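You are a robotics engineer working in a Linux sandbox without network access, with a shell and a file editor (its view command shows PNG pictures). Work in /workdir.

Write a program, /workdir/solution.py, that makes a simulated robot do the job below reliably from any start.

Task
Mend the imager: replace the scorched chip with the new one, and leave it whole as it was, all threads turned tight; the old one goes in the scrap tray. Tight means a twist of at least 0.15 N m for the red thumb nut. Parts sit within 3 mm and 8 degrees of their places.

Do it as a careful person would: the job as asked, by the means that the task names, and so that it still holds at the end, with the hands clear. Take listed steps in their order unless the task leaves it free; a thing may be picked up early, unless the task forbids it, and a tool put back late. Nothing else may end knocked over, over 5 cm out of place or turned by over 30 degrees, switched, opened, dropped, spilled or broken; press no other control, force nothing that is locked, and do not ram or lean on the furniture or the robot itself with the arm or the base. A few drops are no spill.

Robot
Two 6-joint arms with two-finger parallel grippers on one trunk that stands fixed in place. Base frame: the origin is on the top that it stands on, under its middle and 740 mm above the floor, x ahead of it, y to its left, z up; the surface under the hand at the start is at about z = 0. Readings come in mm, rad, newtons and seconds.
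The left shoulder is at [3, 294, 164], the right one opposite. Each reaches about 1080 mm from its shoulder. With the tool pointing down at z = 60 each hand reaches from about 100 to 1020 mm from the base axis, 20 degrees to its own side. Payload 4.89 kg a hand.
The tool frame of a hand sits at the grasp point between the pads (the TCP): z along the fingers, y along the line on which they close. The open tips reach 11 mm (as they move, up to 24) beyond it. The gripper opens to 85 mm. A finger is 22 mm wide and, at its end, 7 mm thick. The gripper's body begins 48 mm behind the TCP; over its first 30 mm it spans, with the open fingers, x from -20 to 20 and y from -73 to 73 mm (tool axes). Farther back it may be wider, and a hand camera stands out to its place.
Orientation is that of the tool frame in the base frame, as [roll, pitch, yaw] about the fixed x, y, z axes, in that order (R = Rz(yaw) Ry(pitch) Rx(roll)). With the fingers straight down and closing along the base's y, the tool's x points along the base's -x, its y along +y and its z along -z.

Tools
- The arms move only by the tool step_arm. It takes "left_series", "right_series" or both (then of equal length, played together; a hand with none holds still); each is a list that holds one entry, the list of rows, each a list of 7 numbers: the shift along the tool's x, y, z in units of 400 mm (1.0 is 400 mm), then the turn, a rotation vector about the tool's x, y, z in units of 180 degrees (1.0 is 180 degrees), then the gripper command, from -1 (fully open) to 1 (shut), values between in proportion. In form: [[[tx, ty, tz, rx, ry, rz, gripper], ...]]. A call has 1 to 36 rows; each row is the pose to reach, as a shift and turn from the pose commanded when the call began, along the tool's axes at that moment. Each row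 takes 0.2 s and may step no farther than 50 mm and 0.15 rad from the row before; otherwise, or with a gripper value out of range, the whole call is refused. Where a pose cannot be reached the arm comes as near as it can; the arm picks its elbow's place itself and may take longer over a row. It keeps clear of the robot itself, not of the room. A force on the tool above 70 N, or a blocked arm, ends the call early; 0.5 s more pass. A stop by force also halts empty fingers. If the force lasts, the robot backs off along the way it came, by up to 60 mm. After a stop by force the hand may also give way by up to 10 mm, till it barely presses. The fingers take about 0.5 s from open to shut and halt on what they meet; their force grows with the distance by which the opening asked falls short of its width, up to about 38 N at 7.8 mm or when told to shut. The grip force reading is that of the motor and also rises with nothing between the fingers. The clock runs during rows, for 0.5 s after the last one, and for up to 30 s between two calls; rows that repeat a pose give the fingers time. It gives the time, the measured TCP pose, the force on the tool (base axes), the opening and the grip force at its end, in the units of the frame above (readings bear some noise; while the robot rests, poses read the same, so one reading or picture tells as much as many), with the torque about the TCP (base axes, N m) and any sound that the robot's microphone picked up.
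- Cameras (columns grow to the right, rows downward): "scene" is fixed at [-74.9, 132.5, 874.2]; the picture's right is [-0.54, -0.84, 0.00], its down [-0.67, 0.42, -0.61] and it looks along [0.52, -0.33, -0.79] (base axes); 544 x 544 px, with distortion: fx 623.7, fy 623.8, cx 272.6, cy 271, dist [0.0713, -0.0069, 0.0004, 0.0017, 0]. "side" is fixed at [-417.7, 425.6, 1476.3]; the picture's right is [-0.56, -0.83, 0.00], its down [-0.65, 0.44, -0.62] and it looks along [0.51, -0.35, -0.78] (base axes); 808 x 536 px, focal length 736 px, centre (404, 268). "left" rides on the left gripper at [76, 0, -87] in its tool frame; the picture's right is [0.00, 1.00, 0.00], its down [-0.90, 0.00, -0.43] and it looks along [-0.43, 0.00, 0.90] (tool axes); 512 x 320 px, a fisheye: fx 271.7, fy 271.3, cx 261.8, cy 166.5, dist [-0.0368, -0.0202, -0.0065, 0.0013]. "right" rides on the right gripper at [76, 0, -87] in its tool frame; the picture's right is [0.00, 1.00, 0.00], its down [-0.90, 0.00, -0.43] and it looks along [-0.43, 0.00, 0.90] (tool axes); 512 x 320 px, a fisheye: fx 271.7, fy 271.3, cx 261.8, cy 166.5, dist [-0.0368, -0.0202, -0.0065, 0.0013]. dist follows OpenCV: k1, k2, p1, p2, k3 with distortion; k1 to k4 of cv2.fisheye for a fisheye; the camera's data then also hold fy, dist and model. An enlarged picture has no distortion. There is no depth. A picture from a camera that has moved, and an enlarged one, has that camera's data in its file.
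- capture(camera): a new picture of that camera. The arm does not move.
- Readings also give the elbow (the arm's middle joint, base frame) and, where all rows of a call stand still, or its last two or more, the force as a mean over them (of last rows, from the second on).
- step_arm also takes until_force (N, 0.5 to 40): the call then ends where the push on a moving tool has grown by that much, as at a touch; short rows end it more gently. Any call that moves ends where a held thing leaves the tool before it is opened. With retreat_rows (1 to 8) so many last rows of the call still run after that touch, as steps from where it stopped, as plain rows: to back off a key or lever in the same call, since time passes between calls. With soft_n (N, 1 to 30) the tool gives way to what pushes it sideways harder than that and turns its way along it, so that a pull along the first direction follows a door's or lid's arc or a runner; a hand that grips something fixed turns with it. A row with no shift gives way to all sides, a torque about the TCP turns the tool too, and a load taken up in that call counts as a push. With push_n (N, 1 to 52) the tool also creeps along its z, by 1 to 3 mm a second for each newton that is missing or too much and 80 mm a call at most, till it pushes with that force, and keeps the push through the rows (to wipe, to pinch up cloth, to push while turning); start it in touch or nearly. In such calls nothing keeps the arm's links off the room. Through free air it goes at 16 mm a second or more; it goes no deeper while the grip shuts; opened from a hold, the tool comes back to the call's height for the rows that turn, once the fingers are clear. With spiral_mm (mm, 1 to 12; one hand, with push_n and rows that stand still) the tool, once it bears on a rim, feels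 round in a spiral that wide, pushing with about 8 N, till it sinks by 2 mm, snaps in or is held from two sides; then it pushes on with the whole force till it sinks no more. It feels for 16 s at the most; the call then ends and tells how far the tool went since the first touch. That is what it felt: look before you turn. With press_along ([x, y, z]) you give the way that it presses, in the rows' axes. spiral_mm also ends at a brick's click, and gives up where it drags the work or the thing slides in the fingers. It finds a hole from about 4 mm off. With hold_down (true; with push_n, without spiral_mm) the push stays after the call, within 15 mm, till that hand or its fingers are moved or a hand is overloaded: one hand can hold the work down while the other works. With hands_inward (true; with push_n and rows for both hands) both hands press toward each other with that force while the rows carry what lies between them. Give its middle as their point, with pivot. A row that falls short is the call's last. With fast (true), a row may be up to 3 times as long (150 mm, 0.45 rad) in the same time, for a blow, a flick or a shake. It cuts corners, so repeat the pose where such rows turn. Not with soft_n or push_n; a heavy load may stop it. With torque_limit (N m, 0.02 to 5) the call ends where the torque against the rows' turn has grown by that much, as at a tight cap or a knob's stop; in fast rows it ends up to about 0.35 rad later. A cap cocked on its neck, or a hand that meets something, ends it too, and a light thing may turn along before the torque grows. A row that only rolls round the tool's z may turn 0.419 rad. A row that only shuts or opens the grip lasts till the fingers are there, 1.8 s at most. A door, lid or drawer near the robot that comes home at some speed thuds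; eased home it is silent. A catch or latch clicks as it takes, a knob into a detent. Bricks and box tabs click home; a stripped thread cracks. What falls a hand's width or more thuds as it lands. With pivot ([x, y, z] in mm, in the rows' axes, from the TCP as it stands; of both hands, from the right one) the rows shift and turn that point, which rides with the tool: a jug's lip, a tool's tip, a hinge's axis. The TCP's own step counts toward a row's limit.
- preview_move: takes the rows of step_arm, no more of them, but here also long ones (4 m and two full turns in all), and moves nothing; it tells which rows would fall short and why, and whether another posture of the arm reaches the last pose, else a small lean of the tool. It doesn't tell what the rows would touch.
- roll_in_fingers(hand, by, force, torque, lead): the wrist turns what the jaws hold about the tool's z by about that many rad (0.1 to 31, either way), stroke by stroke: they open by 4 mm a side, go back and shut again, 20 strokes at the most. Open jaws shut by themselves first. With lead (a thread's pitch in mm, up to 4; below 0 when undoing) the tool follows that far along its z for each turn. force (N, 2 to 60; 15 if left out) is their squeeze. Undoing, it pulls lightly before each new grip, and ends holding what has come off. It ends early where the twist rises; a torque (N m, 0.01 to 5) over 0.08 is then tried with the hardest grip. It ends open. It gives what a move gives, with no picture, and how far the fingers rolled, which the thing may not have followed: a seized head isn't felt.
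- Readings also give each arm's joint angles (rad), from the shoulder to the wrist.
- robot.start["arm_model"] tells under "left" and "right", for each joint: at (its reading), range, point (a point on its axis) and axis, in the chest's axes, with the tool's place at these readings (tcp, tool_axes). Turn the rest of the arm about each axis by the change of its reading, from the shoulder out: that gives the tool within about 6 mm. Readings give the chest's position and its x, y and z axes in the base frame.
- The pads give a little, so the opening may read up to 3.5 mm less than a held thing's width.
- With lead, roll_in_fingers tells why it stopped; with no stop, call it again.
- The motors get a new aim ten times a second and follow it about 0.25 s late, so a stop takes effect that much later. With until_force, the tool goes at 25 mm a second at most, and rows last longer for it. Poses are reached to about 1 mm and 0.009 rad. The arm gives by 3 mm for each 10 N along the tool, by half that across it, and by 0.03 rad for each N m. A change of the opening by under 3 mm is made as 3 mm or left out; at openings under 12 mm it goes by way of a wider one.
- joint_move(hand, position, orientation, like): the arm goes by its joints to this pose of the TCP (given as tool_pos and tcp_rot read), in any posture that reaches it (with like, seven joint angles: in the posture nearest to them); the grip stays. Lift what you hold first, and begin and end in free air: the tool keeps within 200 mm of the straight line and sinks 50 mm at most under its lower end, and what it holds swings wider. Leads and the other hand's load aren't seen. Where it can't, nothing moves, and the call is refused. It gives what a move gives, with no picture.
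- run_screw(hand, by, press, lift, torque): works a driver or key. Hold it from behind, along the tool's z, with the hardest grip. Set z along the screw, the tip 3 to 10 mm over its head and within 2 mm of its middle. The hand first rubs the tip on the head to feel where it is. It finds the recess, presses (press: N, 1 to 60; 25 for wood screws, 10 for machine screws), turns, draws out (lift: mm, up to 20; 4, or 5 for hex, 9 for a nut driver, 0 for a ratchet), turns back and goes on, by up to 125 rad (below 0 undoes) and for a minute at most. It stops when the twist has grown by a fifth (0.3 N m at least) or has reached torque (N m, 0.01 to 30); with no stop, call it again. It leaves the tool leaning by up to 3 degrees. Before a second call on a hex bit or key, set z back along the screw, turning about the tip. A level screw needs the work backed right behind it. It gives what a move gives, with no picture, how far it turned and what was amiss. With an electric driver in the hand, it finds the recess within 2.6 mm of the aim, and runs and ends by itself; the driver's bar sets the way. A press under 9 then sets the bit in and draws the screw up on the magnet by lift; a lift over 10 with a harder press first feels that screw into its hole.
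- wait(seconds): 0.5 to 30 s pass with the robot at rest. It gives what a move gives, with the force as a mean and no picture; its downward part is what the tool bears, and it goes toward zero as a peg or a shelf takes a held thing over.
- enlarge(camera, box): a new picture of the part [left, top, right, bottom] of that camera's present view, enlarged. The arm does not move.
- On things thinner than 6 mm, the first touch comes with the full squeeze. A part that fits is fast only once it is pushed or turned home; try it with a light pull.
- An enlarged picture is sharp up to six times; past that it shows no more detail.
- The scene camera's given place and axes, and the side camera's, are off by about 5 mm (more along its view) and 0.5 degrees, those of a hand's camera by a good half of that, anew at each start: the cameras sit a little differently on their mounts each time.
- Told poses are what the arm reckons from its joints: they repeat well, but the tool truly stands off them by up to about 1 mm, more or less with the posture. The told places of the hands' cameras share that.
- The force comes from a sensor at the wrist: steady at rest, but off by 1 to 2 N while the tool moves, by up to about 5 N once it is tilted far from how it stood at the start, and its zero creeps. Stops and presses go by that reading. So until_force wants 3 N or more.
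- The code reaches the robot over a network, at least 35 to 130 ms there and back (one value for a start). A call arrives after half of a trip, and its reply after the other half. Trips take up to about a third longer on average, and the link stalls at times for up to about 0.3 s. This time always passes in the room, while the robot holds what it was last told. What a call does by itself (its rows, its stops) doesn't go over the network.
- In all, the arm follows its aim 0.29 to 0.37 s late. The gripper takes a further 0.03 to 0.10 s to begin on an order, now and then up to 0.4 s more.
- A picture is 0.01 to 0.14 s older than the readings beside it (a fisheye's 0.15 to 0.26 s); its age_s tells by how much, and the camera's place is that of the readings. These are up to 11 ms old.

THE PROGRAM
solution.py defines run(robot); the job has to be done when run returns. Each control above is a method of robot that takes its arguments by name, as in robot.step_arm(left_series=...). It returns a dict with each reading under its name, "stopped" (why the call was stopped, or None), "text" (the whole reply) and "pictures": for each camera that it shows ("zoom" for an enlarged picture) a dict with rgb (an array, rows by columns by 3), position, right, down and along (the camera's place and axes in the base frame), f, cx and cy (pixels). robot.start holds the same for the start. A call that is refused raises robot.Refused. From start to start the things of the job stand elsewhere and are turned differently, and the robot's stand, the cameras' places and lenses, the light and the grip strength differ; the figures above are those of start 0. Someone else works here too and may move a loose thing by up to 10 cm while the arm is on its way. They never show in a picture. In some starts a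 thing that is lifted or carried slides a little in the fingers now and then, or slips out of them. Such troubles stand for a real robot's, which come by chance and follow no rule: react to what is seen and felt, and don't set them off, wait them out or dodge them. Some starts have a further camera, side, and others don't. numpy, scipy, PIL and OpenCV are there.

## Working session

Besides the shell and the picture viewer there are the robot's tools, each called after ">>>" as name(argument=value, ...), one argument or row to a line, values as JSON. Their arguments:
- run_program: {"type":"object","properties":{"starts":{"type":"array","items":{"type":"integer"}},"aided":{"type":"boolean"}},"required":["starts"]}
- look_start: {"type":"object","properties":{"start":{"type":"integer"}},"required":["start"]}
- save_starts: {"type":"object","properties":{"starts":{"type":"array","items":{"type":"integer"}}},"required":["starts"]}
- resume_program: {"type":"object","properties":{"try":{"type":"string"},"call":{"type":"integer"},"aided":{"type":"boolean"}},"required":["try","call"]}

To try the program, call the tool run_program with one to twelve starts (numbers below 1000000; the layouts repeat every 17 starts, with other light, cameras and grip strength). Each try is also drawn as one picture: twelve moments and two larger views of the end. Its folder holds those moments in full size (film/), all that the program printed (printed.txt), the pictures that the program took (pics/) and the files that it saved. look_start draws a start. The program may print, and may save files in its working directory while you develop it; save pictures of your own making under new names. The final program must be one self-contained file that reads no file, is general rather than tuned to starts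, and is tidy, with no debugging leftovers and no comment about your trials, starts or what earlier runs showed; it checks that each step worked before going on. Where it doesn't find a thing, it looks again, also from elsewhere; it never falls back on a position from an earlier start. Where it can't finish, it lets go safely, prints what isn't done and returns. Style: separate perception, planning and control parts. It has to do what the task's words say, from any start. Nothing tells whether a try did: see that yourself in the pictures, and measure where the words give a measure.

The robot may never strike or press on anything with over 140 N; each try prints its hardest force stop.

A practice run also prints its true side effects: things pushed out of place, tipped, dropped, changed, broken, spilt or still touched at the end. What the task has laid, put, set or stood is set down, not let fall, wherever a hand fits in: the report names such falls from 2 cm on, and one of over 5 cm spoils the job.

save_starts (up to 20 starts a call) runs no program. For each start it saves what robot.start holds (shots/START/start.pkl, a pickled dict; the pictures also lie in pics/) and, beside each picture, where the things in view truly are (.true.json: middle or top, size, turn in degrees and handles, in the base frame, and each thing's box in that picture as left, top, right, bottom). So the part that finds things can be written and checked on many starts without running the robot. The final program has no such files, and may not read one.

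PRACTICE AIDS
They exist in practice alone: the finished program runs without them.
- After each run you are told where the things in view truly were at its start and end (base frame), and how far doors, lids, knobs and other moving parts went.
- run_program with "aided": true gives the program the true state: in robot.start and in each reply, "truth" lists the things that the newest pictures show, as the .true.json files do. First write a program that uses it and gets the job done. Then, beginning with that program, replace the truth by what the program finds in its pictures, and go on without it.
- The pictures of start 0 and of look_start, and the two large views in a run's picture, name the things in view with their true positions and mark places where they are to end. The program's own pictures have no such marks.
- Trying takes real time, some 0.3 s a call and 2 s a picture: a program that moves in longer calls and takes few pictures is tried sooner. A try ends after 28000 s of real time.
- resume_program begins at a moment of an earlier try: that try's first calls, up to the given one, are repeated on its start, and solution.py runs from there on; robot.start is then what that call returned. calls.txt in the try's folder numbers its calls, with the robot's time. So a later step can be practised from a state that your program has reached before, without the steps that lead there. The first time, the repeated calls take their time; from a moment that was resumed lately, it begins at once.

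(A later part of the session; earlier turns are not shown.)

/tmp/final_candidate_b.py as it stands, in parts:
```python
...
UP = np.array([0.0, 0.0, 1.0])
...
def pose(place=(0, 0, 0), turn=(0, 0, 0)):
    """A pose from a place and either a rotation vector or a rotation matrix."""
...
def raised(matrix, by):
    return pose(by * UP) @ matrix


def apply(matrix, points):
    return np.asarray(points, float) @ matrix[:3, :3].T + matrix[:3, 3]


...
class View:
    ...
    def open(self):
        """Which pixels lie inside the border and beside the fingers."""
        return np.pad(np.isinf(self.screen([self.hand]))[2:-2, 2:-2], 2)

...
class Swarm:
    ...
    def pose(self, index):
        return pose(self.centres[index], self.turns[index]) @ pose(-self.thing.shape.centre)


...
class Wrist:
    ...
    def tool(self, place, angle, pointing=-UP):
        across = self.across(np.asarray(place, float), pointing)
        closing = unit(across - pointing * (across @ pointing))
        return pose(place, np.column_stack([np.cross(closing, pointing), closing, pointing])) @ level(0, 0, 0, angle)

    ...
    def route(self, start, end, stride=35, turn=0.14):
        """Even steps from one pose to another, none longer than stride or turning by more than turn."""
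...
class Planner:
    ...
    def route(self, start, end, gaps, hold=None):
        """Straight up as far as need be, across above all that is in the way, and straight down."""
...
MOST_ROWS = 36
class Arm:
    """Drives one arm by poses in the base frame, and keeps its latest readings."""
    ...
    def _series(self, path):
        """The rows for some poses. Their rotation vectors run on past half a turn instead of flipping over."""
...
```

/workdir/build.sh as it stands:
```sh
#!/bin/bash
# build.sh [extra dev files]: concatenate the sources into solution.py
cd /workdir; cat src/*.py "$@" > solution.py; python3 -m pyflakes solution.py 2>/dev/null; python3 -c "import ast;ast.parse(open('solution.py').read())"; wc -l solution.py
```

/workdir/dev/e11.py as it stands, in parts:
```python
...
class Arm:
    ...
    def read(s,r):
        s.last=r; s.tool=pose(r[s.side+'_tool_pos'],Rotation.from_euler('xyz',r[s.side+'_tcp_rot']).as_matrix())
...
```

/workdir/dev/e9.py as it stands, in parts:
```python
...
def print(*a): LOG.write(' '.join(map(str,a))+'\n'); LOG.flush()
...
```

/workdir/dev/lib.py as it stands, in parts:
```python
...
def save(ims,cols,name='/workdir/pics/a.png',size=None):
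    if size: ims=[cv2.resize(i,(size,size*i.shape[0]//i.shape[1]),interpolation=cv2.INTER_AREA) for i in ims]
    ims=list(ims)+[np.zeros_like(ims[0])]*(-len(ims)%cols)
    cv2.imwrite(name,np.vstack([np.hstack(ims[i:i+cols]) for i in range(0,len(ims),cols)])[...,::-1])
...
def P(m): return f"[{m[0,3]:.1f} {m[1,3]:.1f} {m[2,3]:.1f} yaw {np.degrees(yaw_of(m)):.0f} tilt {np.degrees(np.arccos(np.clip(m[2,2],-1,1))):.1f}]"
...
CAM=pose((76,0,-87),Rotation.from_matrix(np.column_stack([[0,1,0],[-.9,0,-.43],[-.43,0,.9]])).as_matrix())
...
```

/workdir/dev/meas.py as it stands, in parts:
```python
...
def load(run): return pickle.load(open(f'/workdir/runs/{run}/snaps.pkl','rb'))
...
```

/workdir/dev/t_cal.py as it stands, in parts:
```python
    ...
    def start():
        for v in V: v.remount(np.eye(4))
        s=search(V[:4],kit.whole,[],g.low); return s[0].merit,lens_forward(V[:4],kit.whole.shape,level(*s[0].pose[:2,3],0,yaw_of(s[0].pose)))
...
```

```bash
cd /workdir && cat dev/wrap.py; sed -n 440,486p runs/047_start1018/calls.txt | tr '\n' ';'; ls runs/047_start1018/pics | tail -30 | tr '\n' ' '
```

```text
# ---- development wrapper ----
import pickle as _pk, time as _tm, traceback as _tb
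_LOG = open('log.txt', 'w'); _S = dict(clock=0, truth=[], depth=0, n=0, calls=0); _V = []
def _log(*a): _LOG.write(f"{_S['clock']:6.1f} " + ' ' * _S['depth'] + ' '.join(map(str, a)) + '\n'); _LOG.flush()
def _p(m): return f"[{m[0,3]:.1f} {m[1,3]:.1f} {m[2,3]:.1f} yaw {np.degrees(yaw_of(m)):.0f} tilt {np.degrees(np.arccos(np.clip(abs(m[2,2]),0,1))):.1f}{'v' if m[2,2]<0 else ''}]"
_NAMES = {'thumb nut': 'red thumb nut', 'cooler': 'finned chip cooler', 'driver board': 'chip driver board'}
def _truth(thing, where):
    c = apply(where, thing.shape.centre)
    T = [t for t in _S['truth'] if t['name'] == _NAMES.get(thing.name, thing.name) and 'centre' in t]
    if not T: return ''
    t = min(T, key=lambda t: norm(c - t['centre']))
    return f"err {(c - t['centre']).round(1)} T yaw {t['yaw']} tilt {t['tilt']}"
class _Proxy:
    def __init__(s, r): s._r = r; s.start = r.start; s.Refused = r.Refused
    def __getattr__(s, n):
        def call(**k):
            r = (_HOOK and _HOOK(s._r, n, k)) or getattr(s._r, n)(**k); _S['calls'] += 1
            _S['clock'] = r.get('clock', _S['clock'])
            if n == 'enlarge': _S['truth'] = r.get('truth') or []
            if n == 'preview_move' and 'every row is in reach' not in r['text']: _log('preview no', r['text'][:260].replace(chr(10), ' | '))
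            if n == 'roll_in_fingers': _log('roll', [l for l in r['text'].split('\n') if 'roll' in l or 'twist' in l], r['right_torque'])
            if n == 'step_arm' and (r['stopped'] or 'heard' in r['text'] or 'out of reach' in r['text'] or 'push_n' in k):
                _log('#', _S['calls'], 'STOP', (r['stopped'] or '')[:70], r['right_tool_pos'], 'gap', r['right_finger_gap'], 'F', r['right_wrist_force'], r.get('heard', ''))
            return r
        return call
def _trace(owner, name, before=None, after=None):
    f = getattr(owner, name) if isinstance(owner, type) else owner[name]
    def g(*a, **k):
        if before: _log(name, before(*a, **k))
        _S['depth'] += 1; t0 = _tm.process_time()
        try: r = f(*a, **k)
        except (Mishap, Failure) as e: _log(name, '!!', e); raise
        finally: _S['depth'] -= 1
        if after: _log(name, '->', after(r, *a, **k), f"cpu {_tm.process_time()-t0:.1f}" if _tm.process_time()-t0 > 3 else '')
        return r
    setattr(owner, name, g) if isinstance(owner, type) else owner.__setitem__(name, g)
_look = Scout.look
def _look2(s, box):
    pic = s.arm.robot.enlarge(camera=s.arm.side, box=box)["pictures"]["zoom"]
    v = View(pic, s.arm.tool, s.arm.gap, s.mount); v.n = len(_V)
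    _V.append(dict(pic={k: x for k, x in pic.items() if k != 'rgb'}, tool=s.arm.tool, gap=s.arm.gap, mount=s.mount, truth=_S['truth'], call=_S['calls'], poses=[t.pose for t in s.kit.all]))
    cv2.imwrite(f'w{v.n:03d}.png', pic['rgb'][..., ::-1]); _pk.dump(_V, open('views.pkl', 'wb'))
    return v
Scout.look = _look2
_G = globals()
def _save(job):
    _pk.dump(dict(poses=[t.pose for t in job.kit.all], ground=job.ground.__dict__, mount=job.scout.mount, step=_S['step']), open(f"state{_S['step']:02d}.pkl", 'wb'))
_steps = Job.steps
def _steps2(job):
    def wrapped(k, name, f):
        def g(*a):
            _S['step'] = k; _save(job); _log(f"== {k} {name} call {_S['calls']}"); f(*a)
        return g
    steps = [(name, wrapped(k, name, f), a) for k, (name, f, a) in enumerate(_steps(job))]
    if _RESUME:
        d = _pk.load(open(f'/workdir/runs/{_RESUME[0]}/state{_RESUME[1]:02d}.pkl', 'rb'))
        for t, p in zip(job.kit.all, d['poses']): t.pose = p
        job.ground.__dict__.update(d['ground']); job.scout.mount = d['mount']; job.arm.opening = min(job.arm.gap, 85)
        steps = steps[_RESUME[1]:_RESUME[2]]
    return steps
Job.steps = _steps2; _RESUME = None
_trace(Scout, 'gauge', after=lambda r, s, t: f"{t.name} {_p(t.pose)} {_truth(t, t.pose)}")
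_trace(Scout, 'examine', after=lambda r, s, t, g: f"{t.name} w{len(_V)-1} " + f"{_p(r.pose)} m {r.merit:.2f} {_truth(t, r.pose)}")
_trace(_G, 'search', after=lambda r, v, t, *a: f"{t.name} w{[x.n for x in v]} " + ' '.join(f"{_p(x.pose)} {x.merit:.2f}" for x in r[:1]))
_trace(_G, 'find_in_hand', after=lambda r, v, p, e, *a: f"w{v.n} m {r.merit:.2f} d {(inv(v.hand[1]) @ r.pose @ pose(a[0]) - inv(v.hand[1]) @ e @ pose(a[0]))[:3, 3].round(1)} {turn_of(inv(v.hand[1]) @ r.pose @ inv(e) @ v.hand[1]).round(3)} {_truth(p, r.pose)}")
_trace(_G, 'calibrate', after=lambda r, *a: f"{r[0][:3, 3].round(1)} {turn_of(r[0]).round(4)} {_p(r[1])}")
_trace(Planner, 'choose_grasp', after=lambda h, s, p, *a: h and f"{h.grip.pinch} play {h.grip.play} clash {s.clash(h.tool_for(p.pose), h.grip, s.heights(p)):.1f} turn {h.grip.turn:.1f} tool {_p(h.tool_for(p.pose))} q7 {s.wrist.angle(h.tool_for(p.pose)):.1f}")
_trace(Planner, 'choose_target', after=lambda t, s, h, *a: f"{_p(t.pose)} {t.in_imager} tool {_p(h.tool_for(t.pose))}")
_trace(Planner, 'choose_drag', after=lambda w, s, p, *a: w and f"{_p(w[0])} {_p(w[1])}")
_tw = Arm.twist_after
def _tw2(s, by):
    r = _tw(s, by); _LOG.write(f'{r:.2f} '); return r
Arm.twist_after = _tw2
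_trace(Scout, 'look_past', after=lambda r, s, p: f"w{len(_V)-1} wall {norm((s.ground.nearest_wall(p) - p)[:2]):.0f}")
_trace(Arm, 'pull', after=lambda r, s, *a: f"{r:.1f} z {s.tool[2, 3]}")
_trace(Hand, 'fit', after=lambda r, s, a, t: f"{(s.arm.tool - t)[:3, 3].round(1)} {difference(s.arm.tool, t)[1]:.3f} F {s.arm.force}")
for _n in ('pick', 'put', 'unscrew', 'screw_down', 'tighten', 'reach_round', 'close_on'): _trace(Hand, _n)
_trace(_G, 'pad_ripple', after=lambda r, v, *a: f"{r:.2f} views {len(v)}")
_HOOK = None
_run = run
def run(robot):
    try: _run(_Proxy(robot))
    except Exception: _log(_tb.format_exc()); print(_tb.format_exc()[-600:])
    _log('END', _tm.process_time())
440 800.3 s step_arm;441 803.1 s step_arm;442 804.5 s step_arm;443 806.1 s step_arm;444 807.7 s step_arm;445 807.8 s preview_move;446 809.4 s step_arm;447 809.5 s enlarge;448 809.7 s preview_move;449 813.9 s step_arm;450 814.0 s enlarge;451 814.2 s preview_move;452 821.5 s step_arm;453 821.6 s enlarge;454 821.8 s preview_move;455 823.4 s step_arm;456 823.5 s enlarge;457 823.7 s preview_move;458 827.9 s step_arm;459 828.0 s enlarge;460 828.1 s preview_move;461 832.4 s step_arm;462 832.5 s enlarge;463 834.0 s preview_move;464 836.2 s step_arm;465 836.3 s enlarge;466 836.5 s preview_move;467 840.7 s step_arm;468 840.8 s enlarge;469 842.0 s preview_move;470 846.3 s step_arm;471 846.4 s enlarge;472 852.7 s preview_move;473 855.4 s step_arm;474 857.0 s step_arm;475 860.0 s step_arm;476 861.4 s step_arm;477 861.5 s enlarge;478 864.7 s step_arm;479 864.9 s preview_move;480 869.3 s step_arm;481 869.4 s enlarge;482 871.1 s step_arm;483 874.9 s step_arm;484 876.3 s step_arm;485 877.9 s step_arm;486 878.0 s preview_move;473_zoom.json 473_zoom.png 480_zoom.json 480_zoom.png 484_zoom.json 484_zoom.png 487_zoom.json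 487_zoom.png 496_zoom.json 496_zoom.png 499_zoom.json 499_zoom.png 502_zoom.json 502_zoom.png 505_zoom.json 505_zoom.png 508_zoom.json 508_zoom.png 511_zoom.json 511_zoom.png 515_zoom.json 515_zoom.png 518_zoom.json 518_zoom.png 521_zoom.json 521_zoom.png 527_zoom.json 527_zoom.png 531_zoom.json 531_zoom.png 
```

```bash
cd /workdir && cat dev/lib.py dev/v.py dev/ed.py; ls dev
```

```text
import glob,pickle,time,json,sys,os
for f in sorted(glob.glob('/workdir/src/*.py')): exec(compile(open(f).read(),f,'exec'))
def overlay(view,things,scale=1,col=(255,0,255)):
    im=cv2.resize(view.rgb.astype('u1'),None,fx=scale,fy=scale,interpolation=cv2.INTER_CUBIC)
    for sh,w in things:
        L=sh.edges_seen_from(apply(inv(w),view.eye))
        for u in view.project(apply(w,L[:,:3])): cv2.circle(im,(int((u[0]+.5)*scale),int((u[1]+.5)*scale)),0,col,-1)
    return im
def save(ims,cols,name='/workdir/pics/a.png',size=None):
    if size: ims=[cv2.resize(i,(size,size*i.shape[0]//i.shape[1]),interpolation=cv2.INTER_AREA) for i in ims]
    ims=list(ims)+[np.zeros_like(ims[0])]*(-len(ims)%cols)
    cv2.imwrite(name,np.vstack([np.hstack(ims[i:i+cols]) for i in range(0,len(ims),cols)])[...,::-1])
class Run:
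    def __init__(s,name):
        s.dir=glob.glob(f'/workdir/runs/{name}')[0]; s.V=pickle.load(open(s.dir+'/views.pkl','rb'))
    def view(s,n):
        d=s.V[n]; v=View({**d['pic'],'rgb':cv2.imread(f'{s.dir}/w{n:03d}.png')[...,::-1]},d['tool'],d['gap'],d['mount']); v.n=n; v.truth={t['name']:t for t in d['truth'] if 'centre' in t}; return v
    def kit(s,n):
        k=Kit()
        for t,p in zip(k.all,s.V[n]['poses']): t.pose=p
        return k
def P(m): return f"[{m[0,3]:.1f} {m[1,3]:.1f} {m[2,3]:.1f} yaw {np.degrees(yaw_of(m)):.0f} tilt {np.degrees(np.arccos(np.clip(m[2,2],-1,1))):.1f}]"
def show(v,th,where,others=(),r=100,s=2):
    pts,nr,goal,off,cl=v.match(th.shape,where,2,others)
    u=np.clip(v.project(apply(where,th.shape.centre)).astype(int),0,511)
    im=np.pad(v.rgb.astype('u1'),((r,r),(r,r),(0,0)))[u[1]:u[1]+2*r,u[0]:u[0]+2*r]
    im=cv2.resize(im,(400,400),interpolation=cv2.INTER_CUBIC); s=200/r
    for p,o,c in zip(v.project(apply(where,pts)),off,cl):
        g=c*(abs(o)<1.6)
        cv2.circle(im,tuple(int(x) for x in (p-u+r+.5)*s),1,(0,255,0) if g>.5 else (255,0,255),-1)
    return im

CAM=pose((76,0,-87),Rotation.from_matrix(np.column_stack([[0,1,0],[-.9,0,-.43],[-.43,0,.9]])).as_matrix())
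def plain_views(run):
    out=[]
    for f in sorted(glob.glob(f'/workdir/runs/{run}/pics/*_zoom.png'),key=lambda f:int(f.split('/')[-1].split('_')[0])):
        def mk(mount=np.eye(4),gap=85,f=f):
            d=json.load(open(f[:-3]+'json')); d['rgb']=cv2.imread(f)[...,::-1]
            told=pose(d['position'],Rotation.from_matrix(np.column_stack([d['right'],d['down'],d['along']])).as_matrix())
            return View(d,told@inv(CAM),gap,mount)
        out.append(mk)
    return out
exec(open('/workdir/dev/lib.py').read())
R=Run(sys.argv[1]); ns=list(map(int,sys.argv[2:])); ims=[]
for n in ns:
    im=R.view(n).rgb.copy(); cv2.putText(im,str(n),(5,30),0,1,(255,0,255),2); ims.append(im)
save(ims,min(5,len(ims)),size=340)
def sub(f, old, new):
    s=open(f).read(); assert s.count(old)==1,(f,old,s.count(old)); open(f,'w').write(s.replace(old,new))
def between(f,a,b,new):
    s=open(f).read(); i=s.index(a); j=s.index(b,i) if b else len(s); open(f,'w').write(s[:i]+new+s[j:])
H,GE,T,V,G,F,P,A,S,J=['/workdir/src/'+n+'.py' for n in '00_head 10_geometry 20_things 30_view 33_ground 35_fit 50_planning 60_arm 70_skills 80_job'.split()]
base.py
colours.py
data.py
dims.py
dims2.py
dims3.py
dims4.py
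drops.py
e1.py
e10.py
e11.py
e2.py
e3.py
e4.py
e5.py
e6.py
e7.py
e8.py
e9.py
ed.py
exp1.py
exp2.py
f.sh
flips.py
layouts.txt
lg.sh
lib.py
meas.py
quality.py
show.py
slips.py
summ.py
t1.py
t2.py
t3.py
t4.py
t5.py
t_cal.py
t_cal2.py
t_carve.py
t_dark.py
t_drag.py
t_false.py
t_flip.py
t_grasp.py
t_lens.py
t_light.py
t_mem.py
t_moved.py
t_pads.py
t_park.py
t_survey.py
tmp.py
tones.pkl
util.py
v.py
wrap.py
```

```bash
cd /workdir && cat > dev/tmp.py <<'E'
exec(open('/workdir/dev/lib.py').read())
fs=sorted(glob.glob('/workdir/runs/047_start1018/pics/*_zoom.png'),key=lambda f:int(f.split('/')[-1].split('_')[0]))
ims=[]
for f in fs[-15:]:
    d=json.load(open(f[:-3]+'json'))
    told=pose(d['position'],Rotation.from_matrix(np.column_stack([d['right'],d['down'],d['along']])).as_matrix())
    print(f.split('/')[-1],P(told@inv(CAM)))
    im=cv2.imread(f)[...,::-1].copy(); cv2.putText(im,f.split('/')[-1][:3],(5,40),0,1.5,(255,0,255),2); ims.append(im)
save(ims,5,size=256)
E
python3 dev/tmp.py; grep -n enlarge runs/047_start1018/calls.txt | tail -16 | tr '\n' ';'
cat > solution.py <<'E'
def run(robot):
    print(robot.start["text"])
    for row in ([0,0,-0.02,0,0,0,-1],[0,0,0,0,0,0,-1],[0,0,-0.1,0,0,0.1,-1],[0,0,-0.1,0,0,-0.1,-1]):
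        print(robot.preview_move(right_series=[[row]])["text"])
E
```

```text
473_zoom.png [341.9 -101.3 134.3 yaw -90 tilt 179.6]
480_zoom.png [342.8 -101.6 189.0 yaw -90 tilt 179.7]
484_zoom.png [340.0 -101.6 188.6 yaw 150 tilt 179.7]
487_zoom.png [241.0 -167.8 115.1 yaw 148 tilt 179.7]
496_zoom.png [242.1 -169.2 115.5 yaw -150 tilt 179.9]
499_zoom.png [240.6 -167.4 115.1 yaw 90 tilt 179.8]
502_zoom.png [242.9 -166.6 115.7 yaw -30 tilt 179.9]
505_zoom.png [242.5 -166.5 165.8 yaw -30 tilt 179.9]
508_zoom.png [241.8 -169.0 165.4 yaw -150 tilt 179.8]
511_zoom.png [240.9 -166.7 165.2 yaw 90 tilt 179.8]
515_zoom.png [196.2 -76.8 108.3 yaw 108 tilt 179.8]
518_zoom.png [199.0 -77.4 108.1 yaw -132 tilt 179.8]
521_zoom.png [199.2 -75.3 108.4 yaw -12 tilt 179.8]
527_zoom.png [206.8 -85.5 33.1 yaw -59 tilt 162.4]
531_zoom.png [210.9 15.5 76.7 yaw -150 tilt 116.5]
421:421 772.2 s enlarge;425:425 778.9 s enlarge;432:432 788.0 s enlarge;435:435 792.6 s enlarge;438:438 795.7 s enlarge;447:447 809.5 s enlarge;450:450 814.0 s enlarge;453:453 821.6 s enlarge;456:456 823.5 s enlarge;459:459 828.0 s enlarge;462:462 832.5 s enlarge;465:465 836.3 s enlarge;468:468 840.8 s enlarge;471:471 846.4 s enlarge;477:477 861.5 s enlarge;481:481 869.4 s enlarge;
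```

View /workdir/pics/a.png

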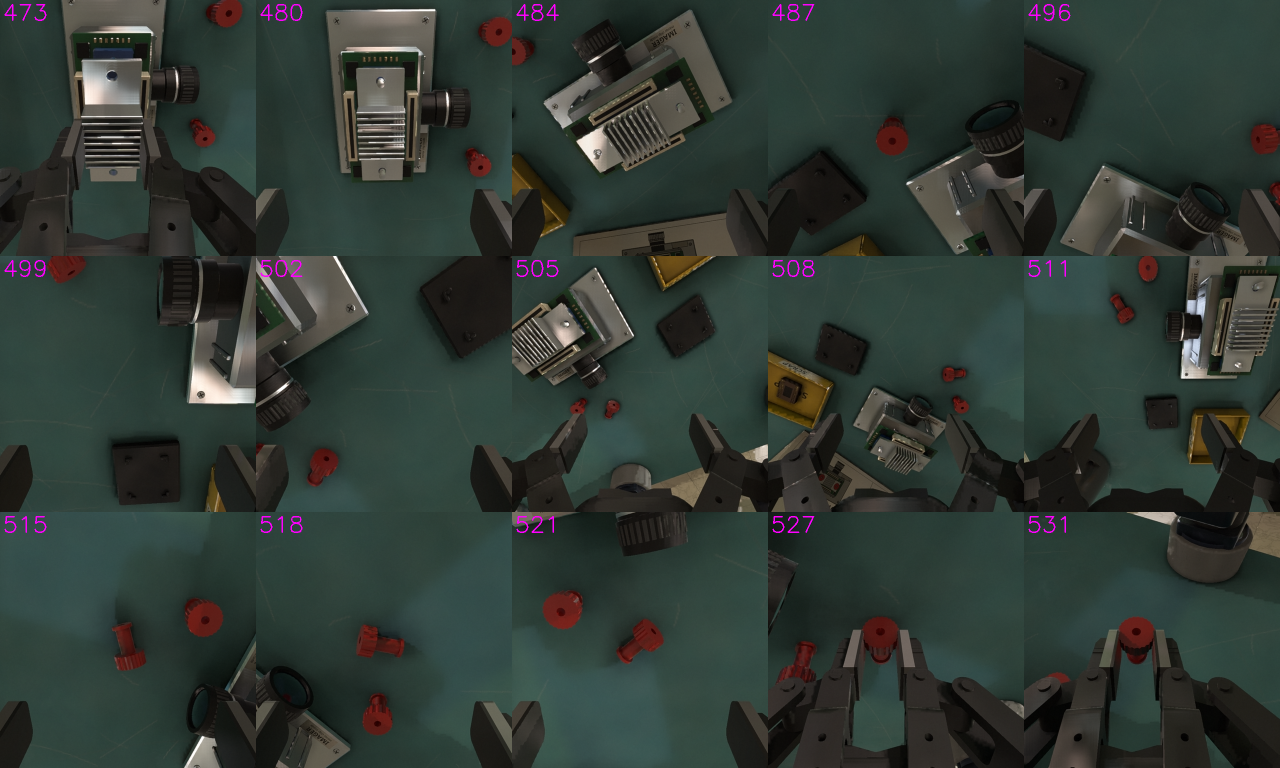

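>>> resume_program(
  try="047_start1018",
  call=485,
)

```text
start 1018: the program ran to its end; ended at 878 s after 4 calls; force stops 0; side effects: none; picture: runs/048_start1018/film.png
truly, at the start (base frame, mm): new chip middle [224.0, -259.0, 11.0], turned 21.0 degrees; chip driver board middle [342.0, -100.0, 76.0], turned -90.0 degrees; backing plate middle [342.0, -100.0, 76.0], turned -90.0 degrees; finned chip cooler middle [342.0, -100.0, 90.0], turned -90.0 degrees; red thumb nut middle [342.0, -63.0, 101.0], turned -90.0 degrees; red thumb nut middle [342.0, -137.0, 101.0], turned -90.0 degrees; scrap tray top [374.0, -315.0, 4.0], turned -90.0 degrees; imager leaflet middle [617.0, -101.0, 133.0], turned -109.0 degrees; scrap tray middle [374.0, -315.0, 13.0], turned -90.0 degrees
truly, at the end (base frame, mm): new chip middle [342.0, -100.0, 57.0], turned 90.0 degrees; chip driver board middle [342.0, -100.0, 76.0], turned -90.0 degrees; backing plate middle [342.0, -101.0, 76.0], turned -90.0 degrees; finned chip cooler middle [342.0, -100.0, 90.0], turned -90.0 degrees; red thumb nut middle [239.0, -35.0, 16.0], turned 3.0 degrees; red thumb nut middle [193.0, 7.0, 16.0], turned -80.0 degrees; scorched chip middle [374.0, -315.0, 9.0], turned 180.0 degrees; scrap tray top [374.0, -315.0, 4.0], turned -90.0 degrees; chip carrier middle [263.0, -260.0, 6.0], turned -85.0 degrees; scrap tray middle [374.0, -315.0, 13.0], turned -90.0 degrees; imager leaflet middle [617.0, -101.0, 133.0], turned -109.0 degrees
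clock: 877.9
left_tool_pos: [385.5, 167.0, 399.9]
left_tcp_rot: [-3.14, 0.004, -2.965]
left_wrist_force: [0.2, -0.2, -0.3]
left_mean force: [0.09, -0.27, -0.11]
left_torque: [0.0, 0.04, -0.01]
left_finger_gap: 85.3
left_finger_force: 0.1
left_joint angles: [0.33, -0.232, 0.0, 1.639, 1.412, 1.571, 0.506]
left_elbow: [-35.0, 445.0, 578.1]
right_tool_pos: [242.4, 35.0, 50.3]
right_tcp_rot: [-3.138, -1.101, -2.621]
right_wrist_force: [-0.5, 0.9, -3.2]
right_mean force: [-0.2, 0.93, -2.97]
right_torque: [-0.22, 0.31, 0.11]
right_finger_gap: 38.3
right_finger_force: 0.1
right_joint angles: [0.791, 0.757, 0.0, 1.424, 1.094, 1.333, 0.126]
right_elbow: [259.9, -208.0, 473.0]
right joints allow a turn about the tool's z of: [2.793, -3.142]
chest position: [-0.1, 0.1, 164.0]
chest axes: [[1.0, 0.0, 0.0], [0.0, 1.0, 0.0], [0.0, 0.0, 1.0]]
every row is in reach
every row is in reach
every row is in reach
every row is in reach
```

```bash
cd /workdir && cat > dev/tmp.py <<'E'


def run(robot):
    arm = Arm(robot, "right")
    def pv(name, path):
        rows = path[::-1][::1 + (len(path) - 1) // MOST_ROWS][::-1]
        print(name, len(rows), robot.preview_move(**arm._series(rows))["text"][:330].replace("\n", " | "))
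    for h in (50, 100, 150, 250):
        pv(f"rise {h}", arm.wrist.route(arm.aim, raised(arm.aim, h)))
    up = arm.wrist.tool((193, 7, 116), 0.1)
    pv("unlean", arm.wrist.route(arm.aim, up))
    print(arm.wrist.length, arm.wrist.base, arm.wrist.offset, apply(arm.aim, -arm.wrist.length * UP))
    print(np.round(robot.start["arm_model"]["right"]["point"]) if "arm_model" in robot.start else None)
E
./build.sh dev/tmp.py
```

```text
1888 solution.py
```

>>> resume_program(
  try="047_start1018",
  call=485,
)

```text
start 1018: the program ran to its end; ended at 878 s after 5 calls; force stops 0; side effects: none; picture: runs/049_start1018/film.png
truly, at the start (base frame, mm): new chip middle [224.0, -259.0, 11.0], turned 21.0 degrees; chip driver board middle [342.0, -100.0, 76.0], turned -90.0 degrees; backing plate middle [342.0, -100.0, 76.0], turned -90.0 degrees; finned chip cooler middle [342.0, -100.0, 90.0], turned -90.0 degrees; red thumb nut middle [342.0, -63.0, 101.0], turned -90.0 degrees; red thumb nut middle [342.0, -137.0, 101.0], turned -90.0 degrees; scrap tray top [374.0, -315.0, 4.0], turned -90.0 degrees; imager leaflet middle [617.0, -101.0, 133.0], turned -109.0 degrees; scrap tray middle [374.0, -315.0, 13.0], turned -90.0 degrees
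truly, at the end (base frame, mm): chip driver board middle [342.0, -100.0, 76.0], turned -90.0 degrees; backing plate middle [342.0, -101.0, 76.0], turned -90.0 degrees; finned chip cooler middle [342.0, -100.0, 90.0], turned -90.0 degrees; red thumb nut middle [239.0, -35.0, 16.0], turned 3.0 degrees; red thumb nut middle [193.0, 7.0, 16.0], turned -80.0 degrees; scorched chip middle [374.0, -315.0, 9.0], turned 180.0 degrees; scrap tray top [374.0, -315.0, 4.0], turned -90.0 degrees; chip carrier middle [263.0, -260.0, 6.0], turned -85.0 degrees; scrap tray middle [374.0, -315.0, 13.0], turned -90.0 degrees; imager leaflet middle [617.0, -101.0, 133.0], turned -109.0 degrees
rise 50 2 every row is in reach
rise 100 3 right hand would fall short: row 3 (row 3: the arm would meet the other arm; short by 25.0 mm and 0.0 rad; no clear posture reaches the last pose from here; it does with the tool turned by [-0.157, 0.122, 0.157] rad about the base axes)
rise 150 5 right hand would fall short: row 3, 4, 5 (row 3: the arm would meet the other arm; short by 15.0 mm and 0.0 rad; no clear posture reaches the last pose from here; it does with the tool turned by [-0.017, 0.209, -0.157] rad about the base axes)
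rise 250 8 right hand would fall short: row 3, 4, 5, 6, 7, 8 (row 3: the arm would meet the other arm; short by 18.0 mm and 0.0 rad; no clear posture reaches the last pose from here; it does with the tool turned by [-0.262, 0.454, 0.0] rad about the base axes)
unlean 10 every row is in reach
242.0 [  60. -420.] 133.81650000000002 [429.16239377 143.08222421 159.85382734]
[[  60. -420.    0.]
 [ 140. -308.    0.]
 [ 140. -308.    0.]
 [  19. -382.  421.]
 [ 335. -608.  368.]
 [ 409. -505.  368.]
 [ 490. -563.  268.]]
```

```bash
cd /workdir && ls runs/049_start1018/film runs/047_start1018/film; cat dev/t_park.py | head -40
```

```text
runs/047_start1018/film:
00_0s.png
01_48s.png
02_76s.png
03_122s.png
04_174s.png
05_220s.png
06_309s.png
07_384s.png
08_534s.png
09_750s.png
10_836s.png
11_960s.png

runs/049_start1018/film:
00_876s.png
01_876s.png
02_876s.png
03_876s.png
04_876s.png
05_876s.png
06_878s.png
07_878s.png
08_878s.png
09_878s.png
10_878s.png
11_878s.png
exec(open('/workdir/dev/lib.py').read())
ims=[]
for run in sys.argv[1:]:
    st=pickle.load(open(f"/workdir/shots/{int(run.split('start')[1])%17}/start.pkl",'rb'))
    class FA: wrist=Wrist(st['arm_model']['right'])
    d=pickle.load(open(f'/workdir/runs/{run}/state01.pkl','rb')); kit=Kit(); g=Ground(FA.wrist.base); g.__dict__.update(d['ground'])
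    for t,p in zip(kit.all,d['poses']): t.pose=p
    pl=Planner(FA,kit,g); t0=time.time()
    for part in [*kit.nuts,*kit.stack[::-1]]: part.pose=min(pl.targets_on_table(part),key=lambda t:t.cost).pose
    H=pl.heights(); im=np.dstack([np.clip(g.strange*.9,0,255),g.barred*60,(g.strange>5)*120]).astype('u1'); im[heights_of(kit.placed())>0]=(255,255,0)
    im[heights_of([(kit.tray.shape,kit.tray.pose)])>0]=(255,120,0); near=distance_to(heights_of([(kit.tray.shape,kit.tray.pose)])>0); over=tot=0
    for i,part in enumerate([*kit.nuts,*kit.stack[::-1],kit.new_chip]):
        h=hold_of(part,part.grips[0],0,0); a=FA.wrist.tool((*kit.seat_of(part)[:2,3],140),0); b=FA.wrist.tool((*part.centre[:2],75),0)
        path=np.array([t[:3,3] for t in [a]+pl.route(a,b,[h.grip.width],h)]); L=norm(np.diff(path,axis=0)[:,:2],axis=1); tot+=L.sum(); over+=L[under(near,path[1:])<25].sum()
        cv2.polylines(im,[((path[:,1::-1]-MAP_CORNER[::-1])/CELL).astype('i4')],False,(0,255,255))
    ims.append(im[::-1,::-1].copy()); print(run[9:],f'{over:.0f}/{tot:.0f}',end='; ')
save(ims,6,size=280)
```

```bash
cd /workdir && grep -l "could not reach" runs/*/printed.txt | tr '\n' ' '; echo; for f in $(grep -l "could not reach" runs/0[3-4]*/printed.txt); do d=$(dirname $f); [ -f $d/log.txt ] && { echo "== $d"; grep -B1 -A1 "could not reach" $d/log.txt | grep -v "preview no" | head -4 | cut -c1-170; }; done; cat > dev/tmp2.py <<'E'
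exec(open('/workdir/dev/lib.py').read())
fs=sorted(glob.glob('/workdir/runs/047_start1013/pics/*_zoom.png'),key=lambda f:int(f.split('/')[-1].split('_')[0]))
ims=[]
for f in fs[int(sys.argv[1]):int(sys.argv[2])]:
    d=json.load(open(f[:-3]+'json'))
    told=pose(d['position'],Rotation.from_matrix(np.column_stack([d['right'],d['down'],d['along']])).as_matrix())
    print(f.split('/')[-1][:3],P(told@inv(CAM)),end='; ')
    im=cv2.imread(f)[...,::-1].copy(); cv2.putText(im,f.split('/')[-1][:3],(5,40),0,1.5,(255,0,255),2); ims.append(im)
save(ims,5,size=230)
E
python3 dev/tmp2.py 38 58
```

```text
runs/021_start6/printed.txt runs/037_start6/printed.txt runs/040_start6/printed.txt runs/042_start6/printed.txt runs/047_start1018/printed.txt 
== runs/037_start6
== runs/040_start6
1007.0  # 253 STOP  [357.9, -480.0, 67.5] gap 56.0 F [0.3, 2.6, -1.2] 
1007.0  put !! the arm could not reach a pose
1010.9 choose_target -> [361.1 -491.2 54.4 yaw -75 tilt 76.2] False tool [357.8 -479.9 64.0 yaw 106 tilt 44.1v] 
--
== runs/042_start6
3201.4  # 1577 STOP  [95.6, 194.9, 108.2] gap 56.0 F [9.8, -7.7, -3.3] 
3201.4  put !! the arm could not reach a pose
3202.4 # 1578 STOP  [95.5, 195.0, 108.2] gap 56.0 F [9.8, -7.5, -3.3] 
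289 [377.5 -238.4 151.4 yaw 145 tilt 179.8]; 293 [170.4 -114.0 156.9 yaw -178 tilt 179.8]; 298 [173.1 -112.2 78.6 yaw -45 tilt 179.7]; 304 [380.1 -238.8 151.7 yaw -83 tilt 179.9]; 308 [172.9 -112.2 160.1 yaw -45 tilt 179.8]; 311 [170.9 -114.2 159.7 yaw -165 tilt 179.9]; 316 [169.7 -112.6 78.5 yaw 135 tilt 179.8]; 325 [378.1 -239.7 152.1 yaw -165 tilt 179.6]; 328 [378.1 -239.7 107.8 yaw -165 tilt 179.8]; 331 [377.9 -237.1 107.6 yaw 75 tilt 179.7]; 334 [380.2 -238.0 107.4 yaw -45 tilt 179.6]; 337 [128.8 -230.3 96.6 yaw -9 tilt 157.2]; 356 [115.3 -266.5 29.3 yaw -116 tilt 154.5]; 360 [215.0 -255.0 72.1 yaw 165 tilt 159.2]; 367 [228.9 -241.2 102.6 yaw -173 tilt 168.6]; 370 [230.9 -239.4 101.6 yaw -52 tilt 168.4]; 376 [214.2 -255.3 29.1 yaw 165 tilt 174.2]; 380 [172.4 -111.3 135.5 yaw -45 tilt 176.5]; 388 [172.2 -111.5 155.8 yaw -47 tilt 179.6]; 391 [170.8 -113.6 155.5 yaw -167 tilt 179.9]; 
```

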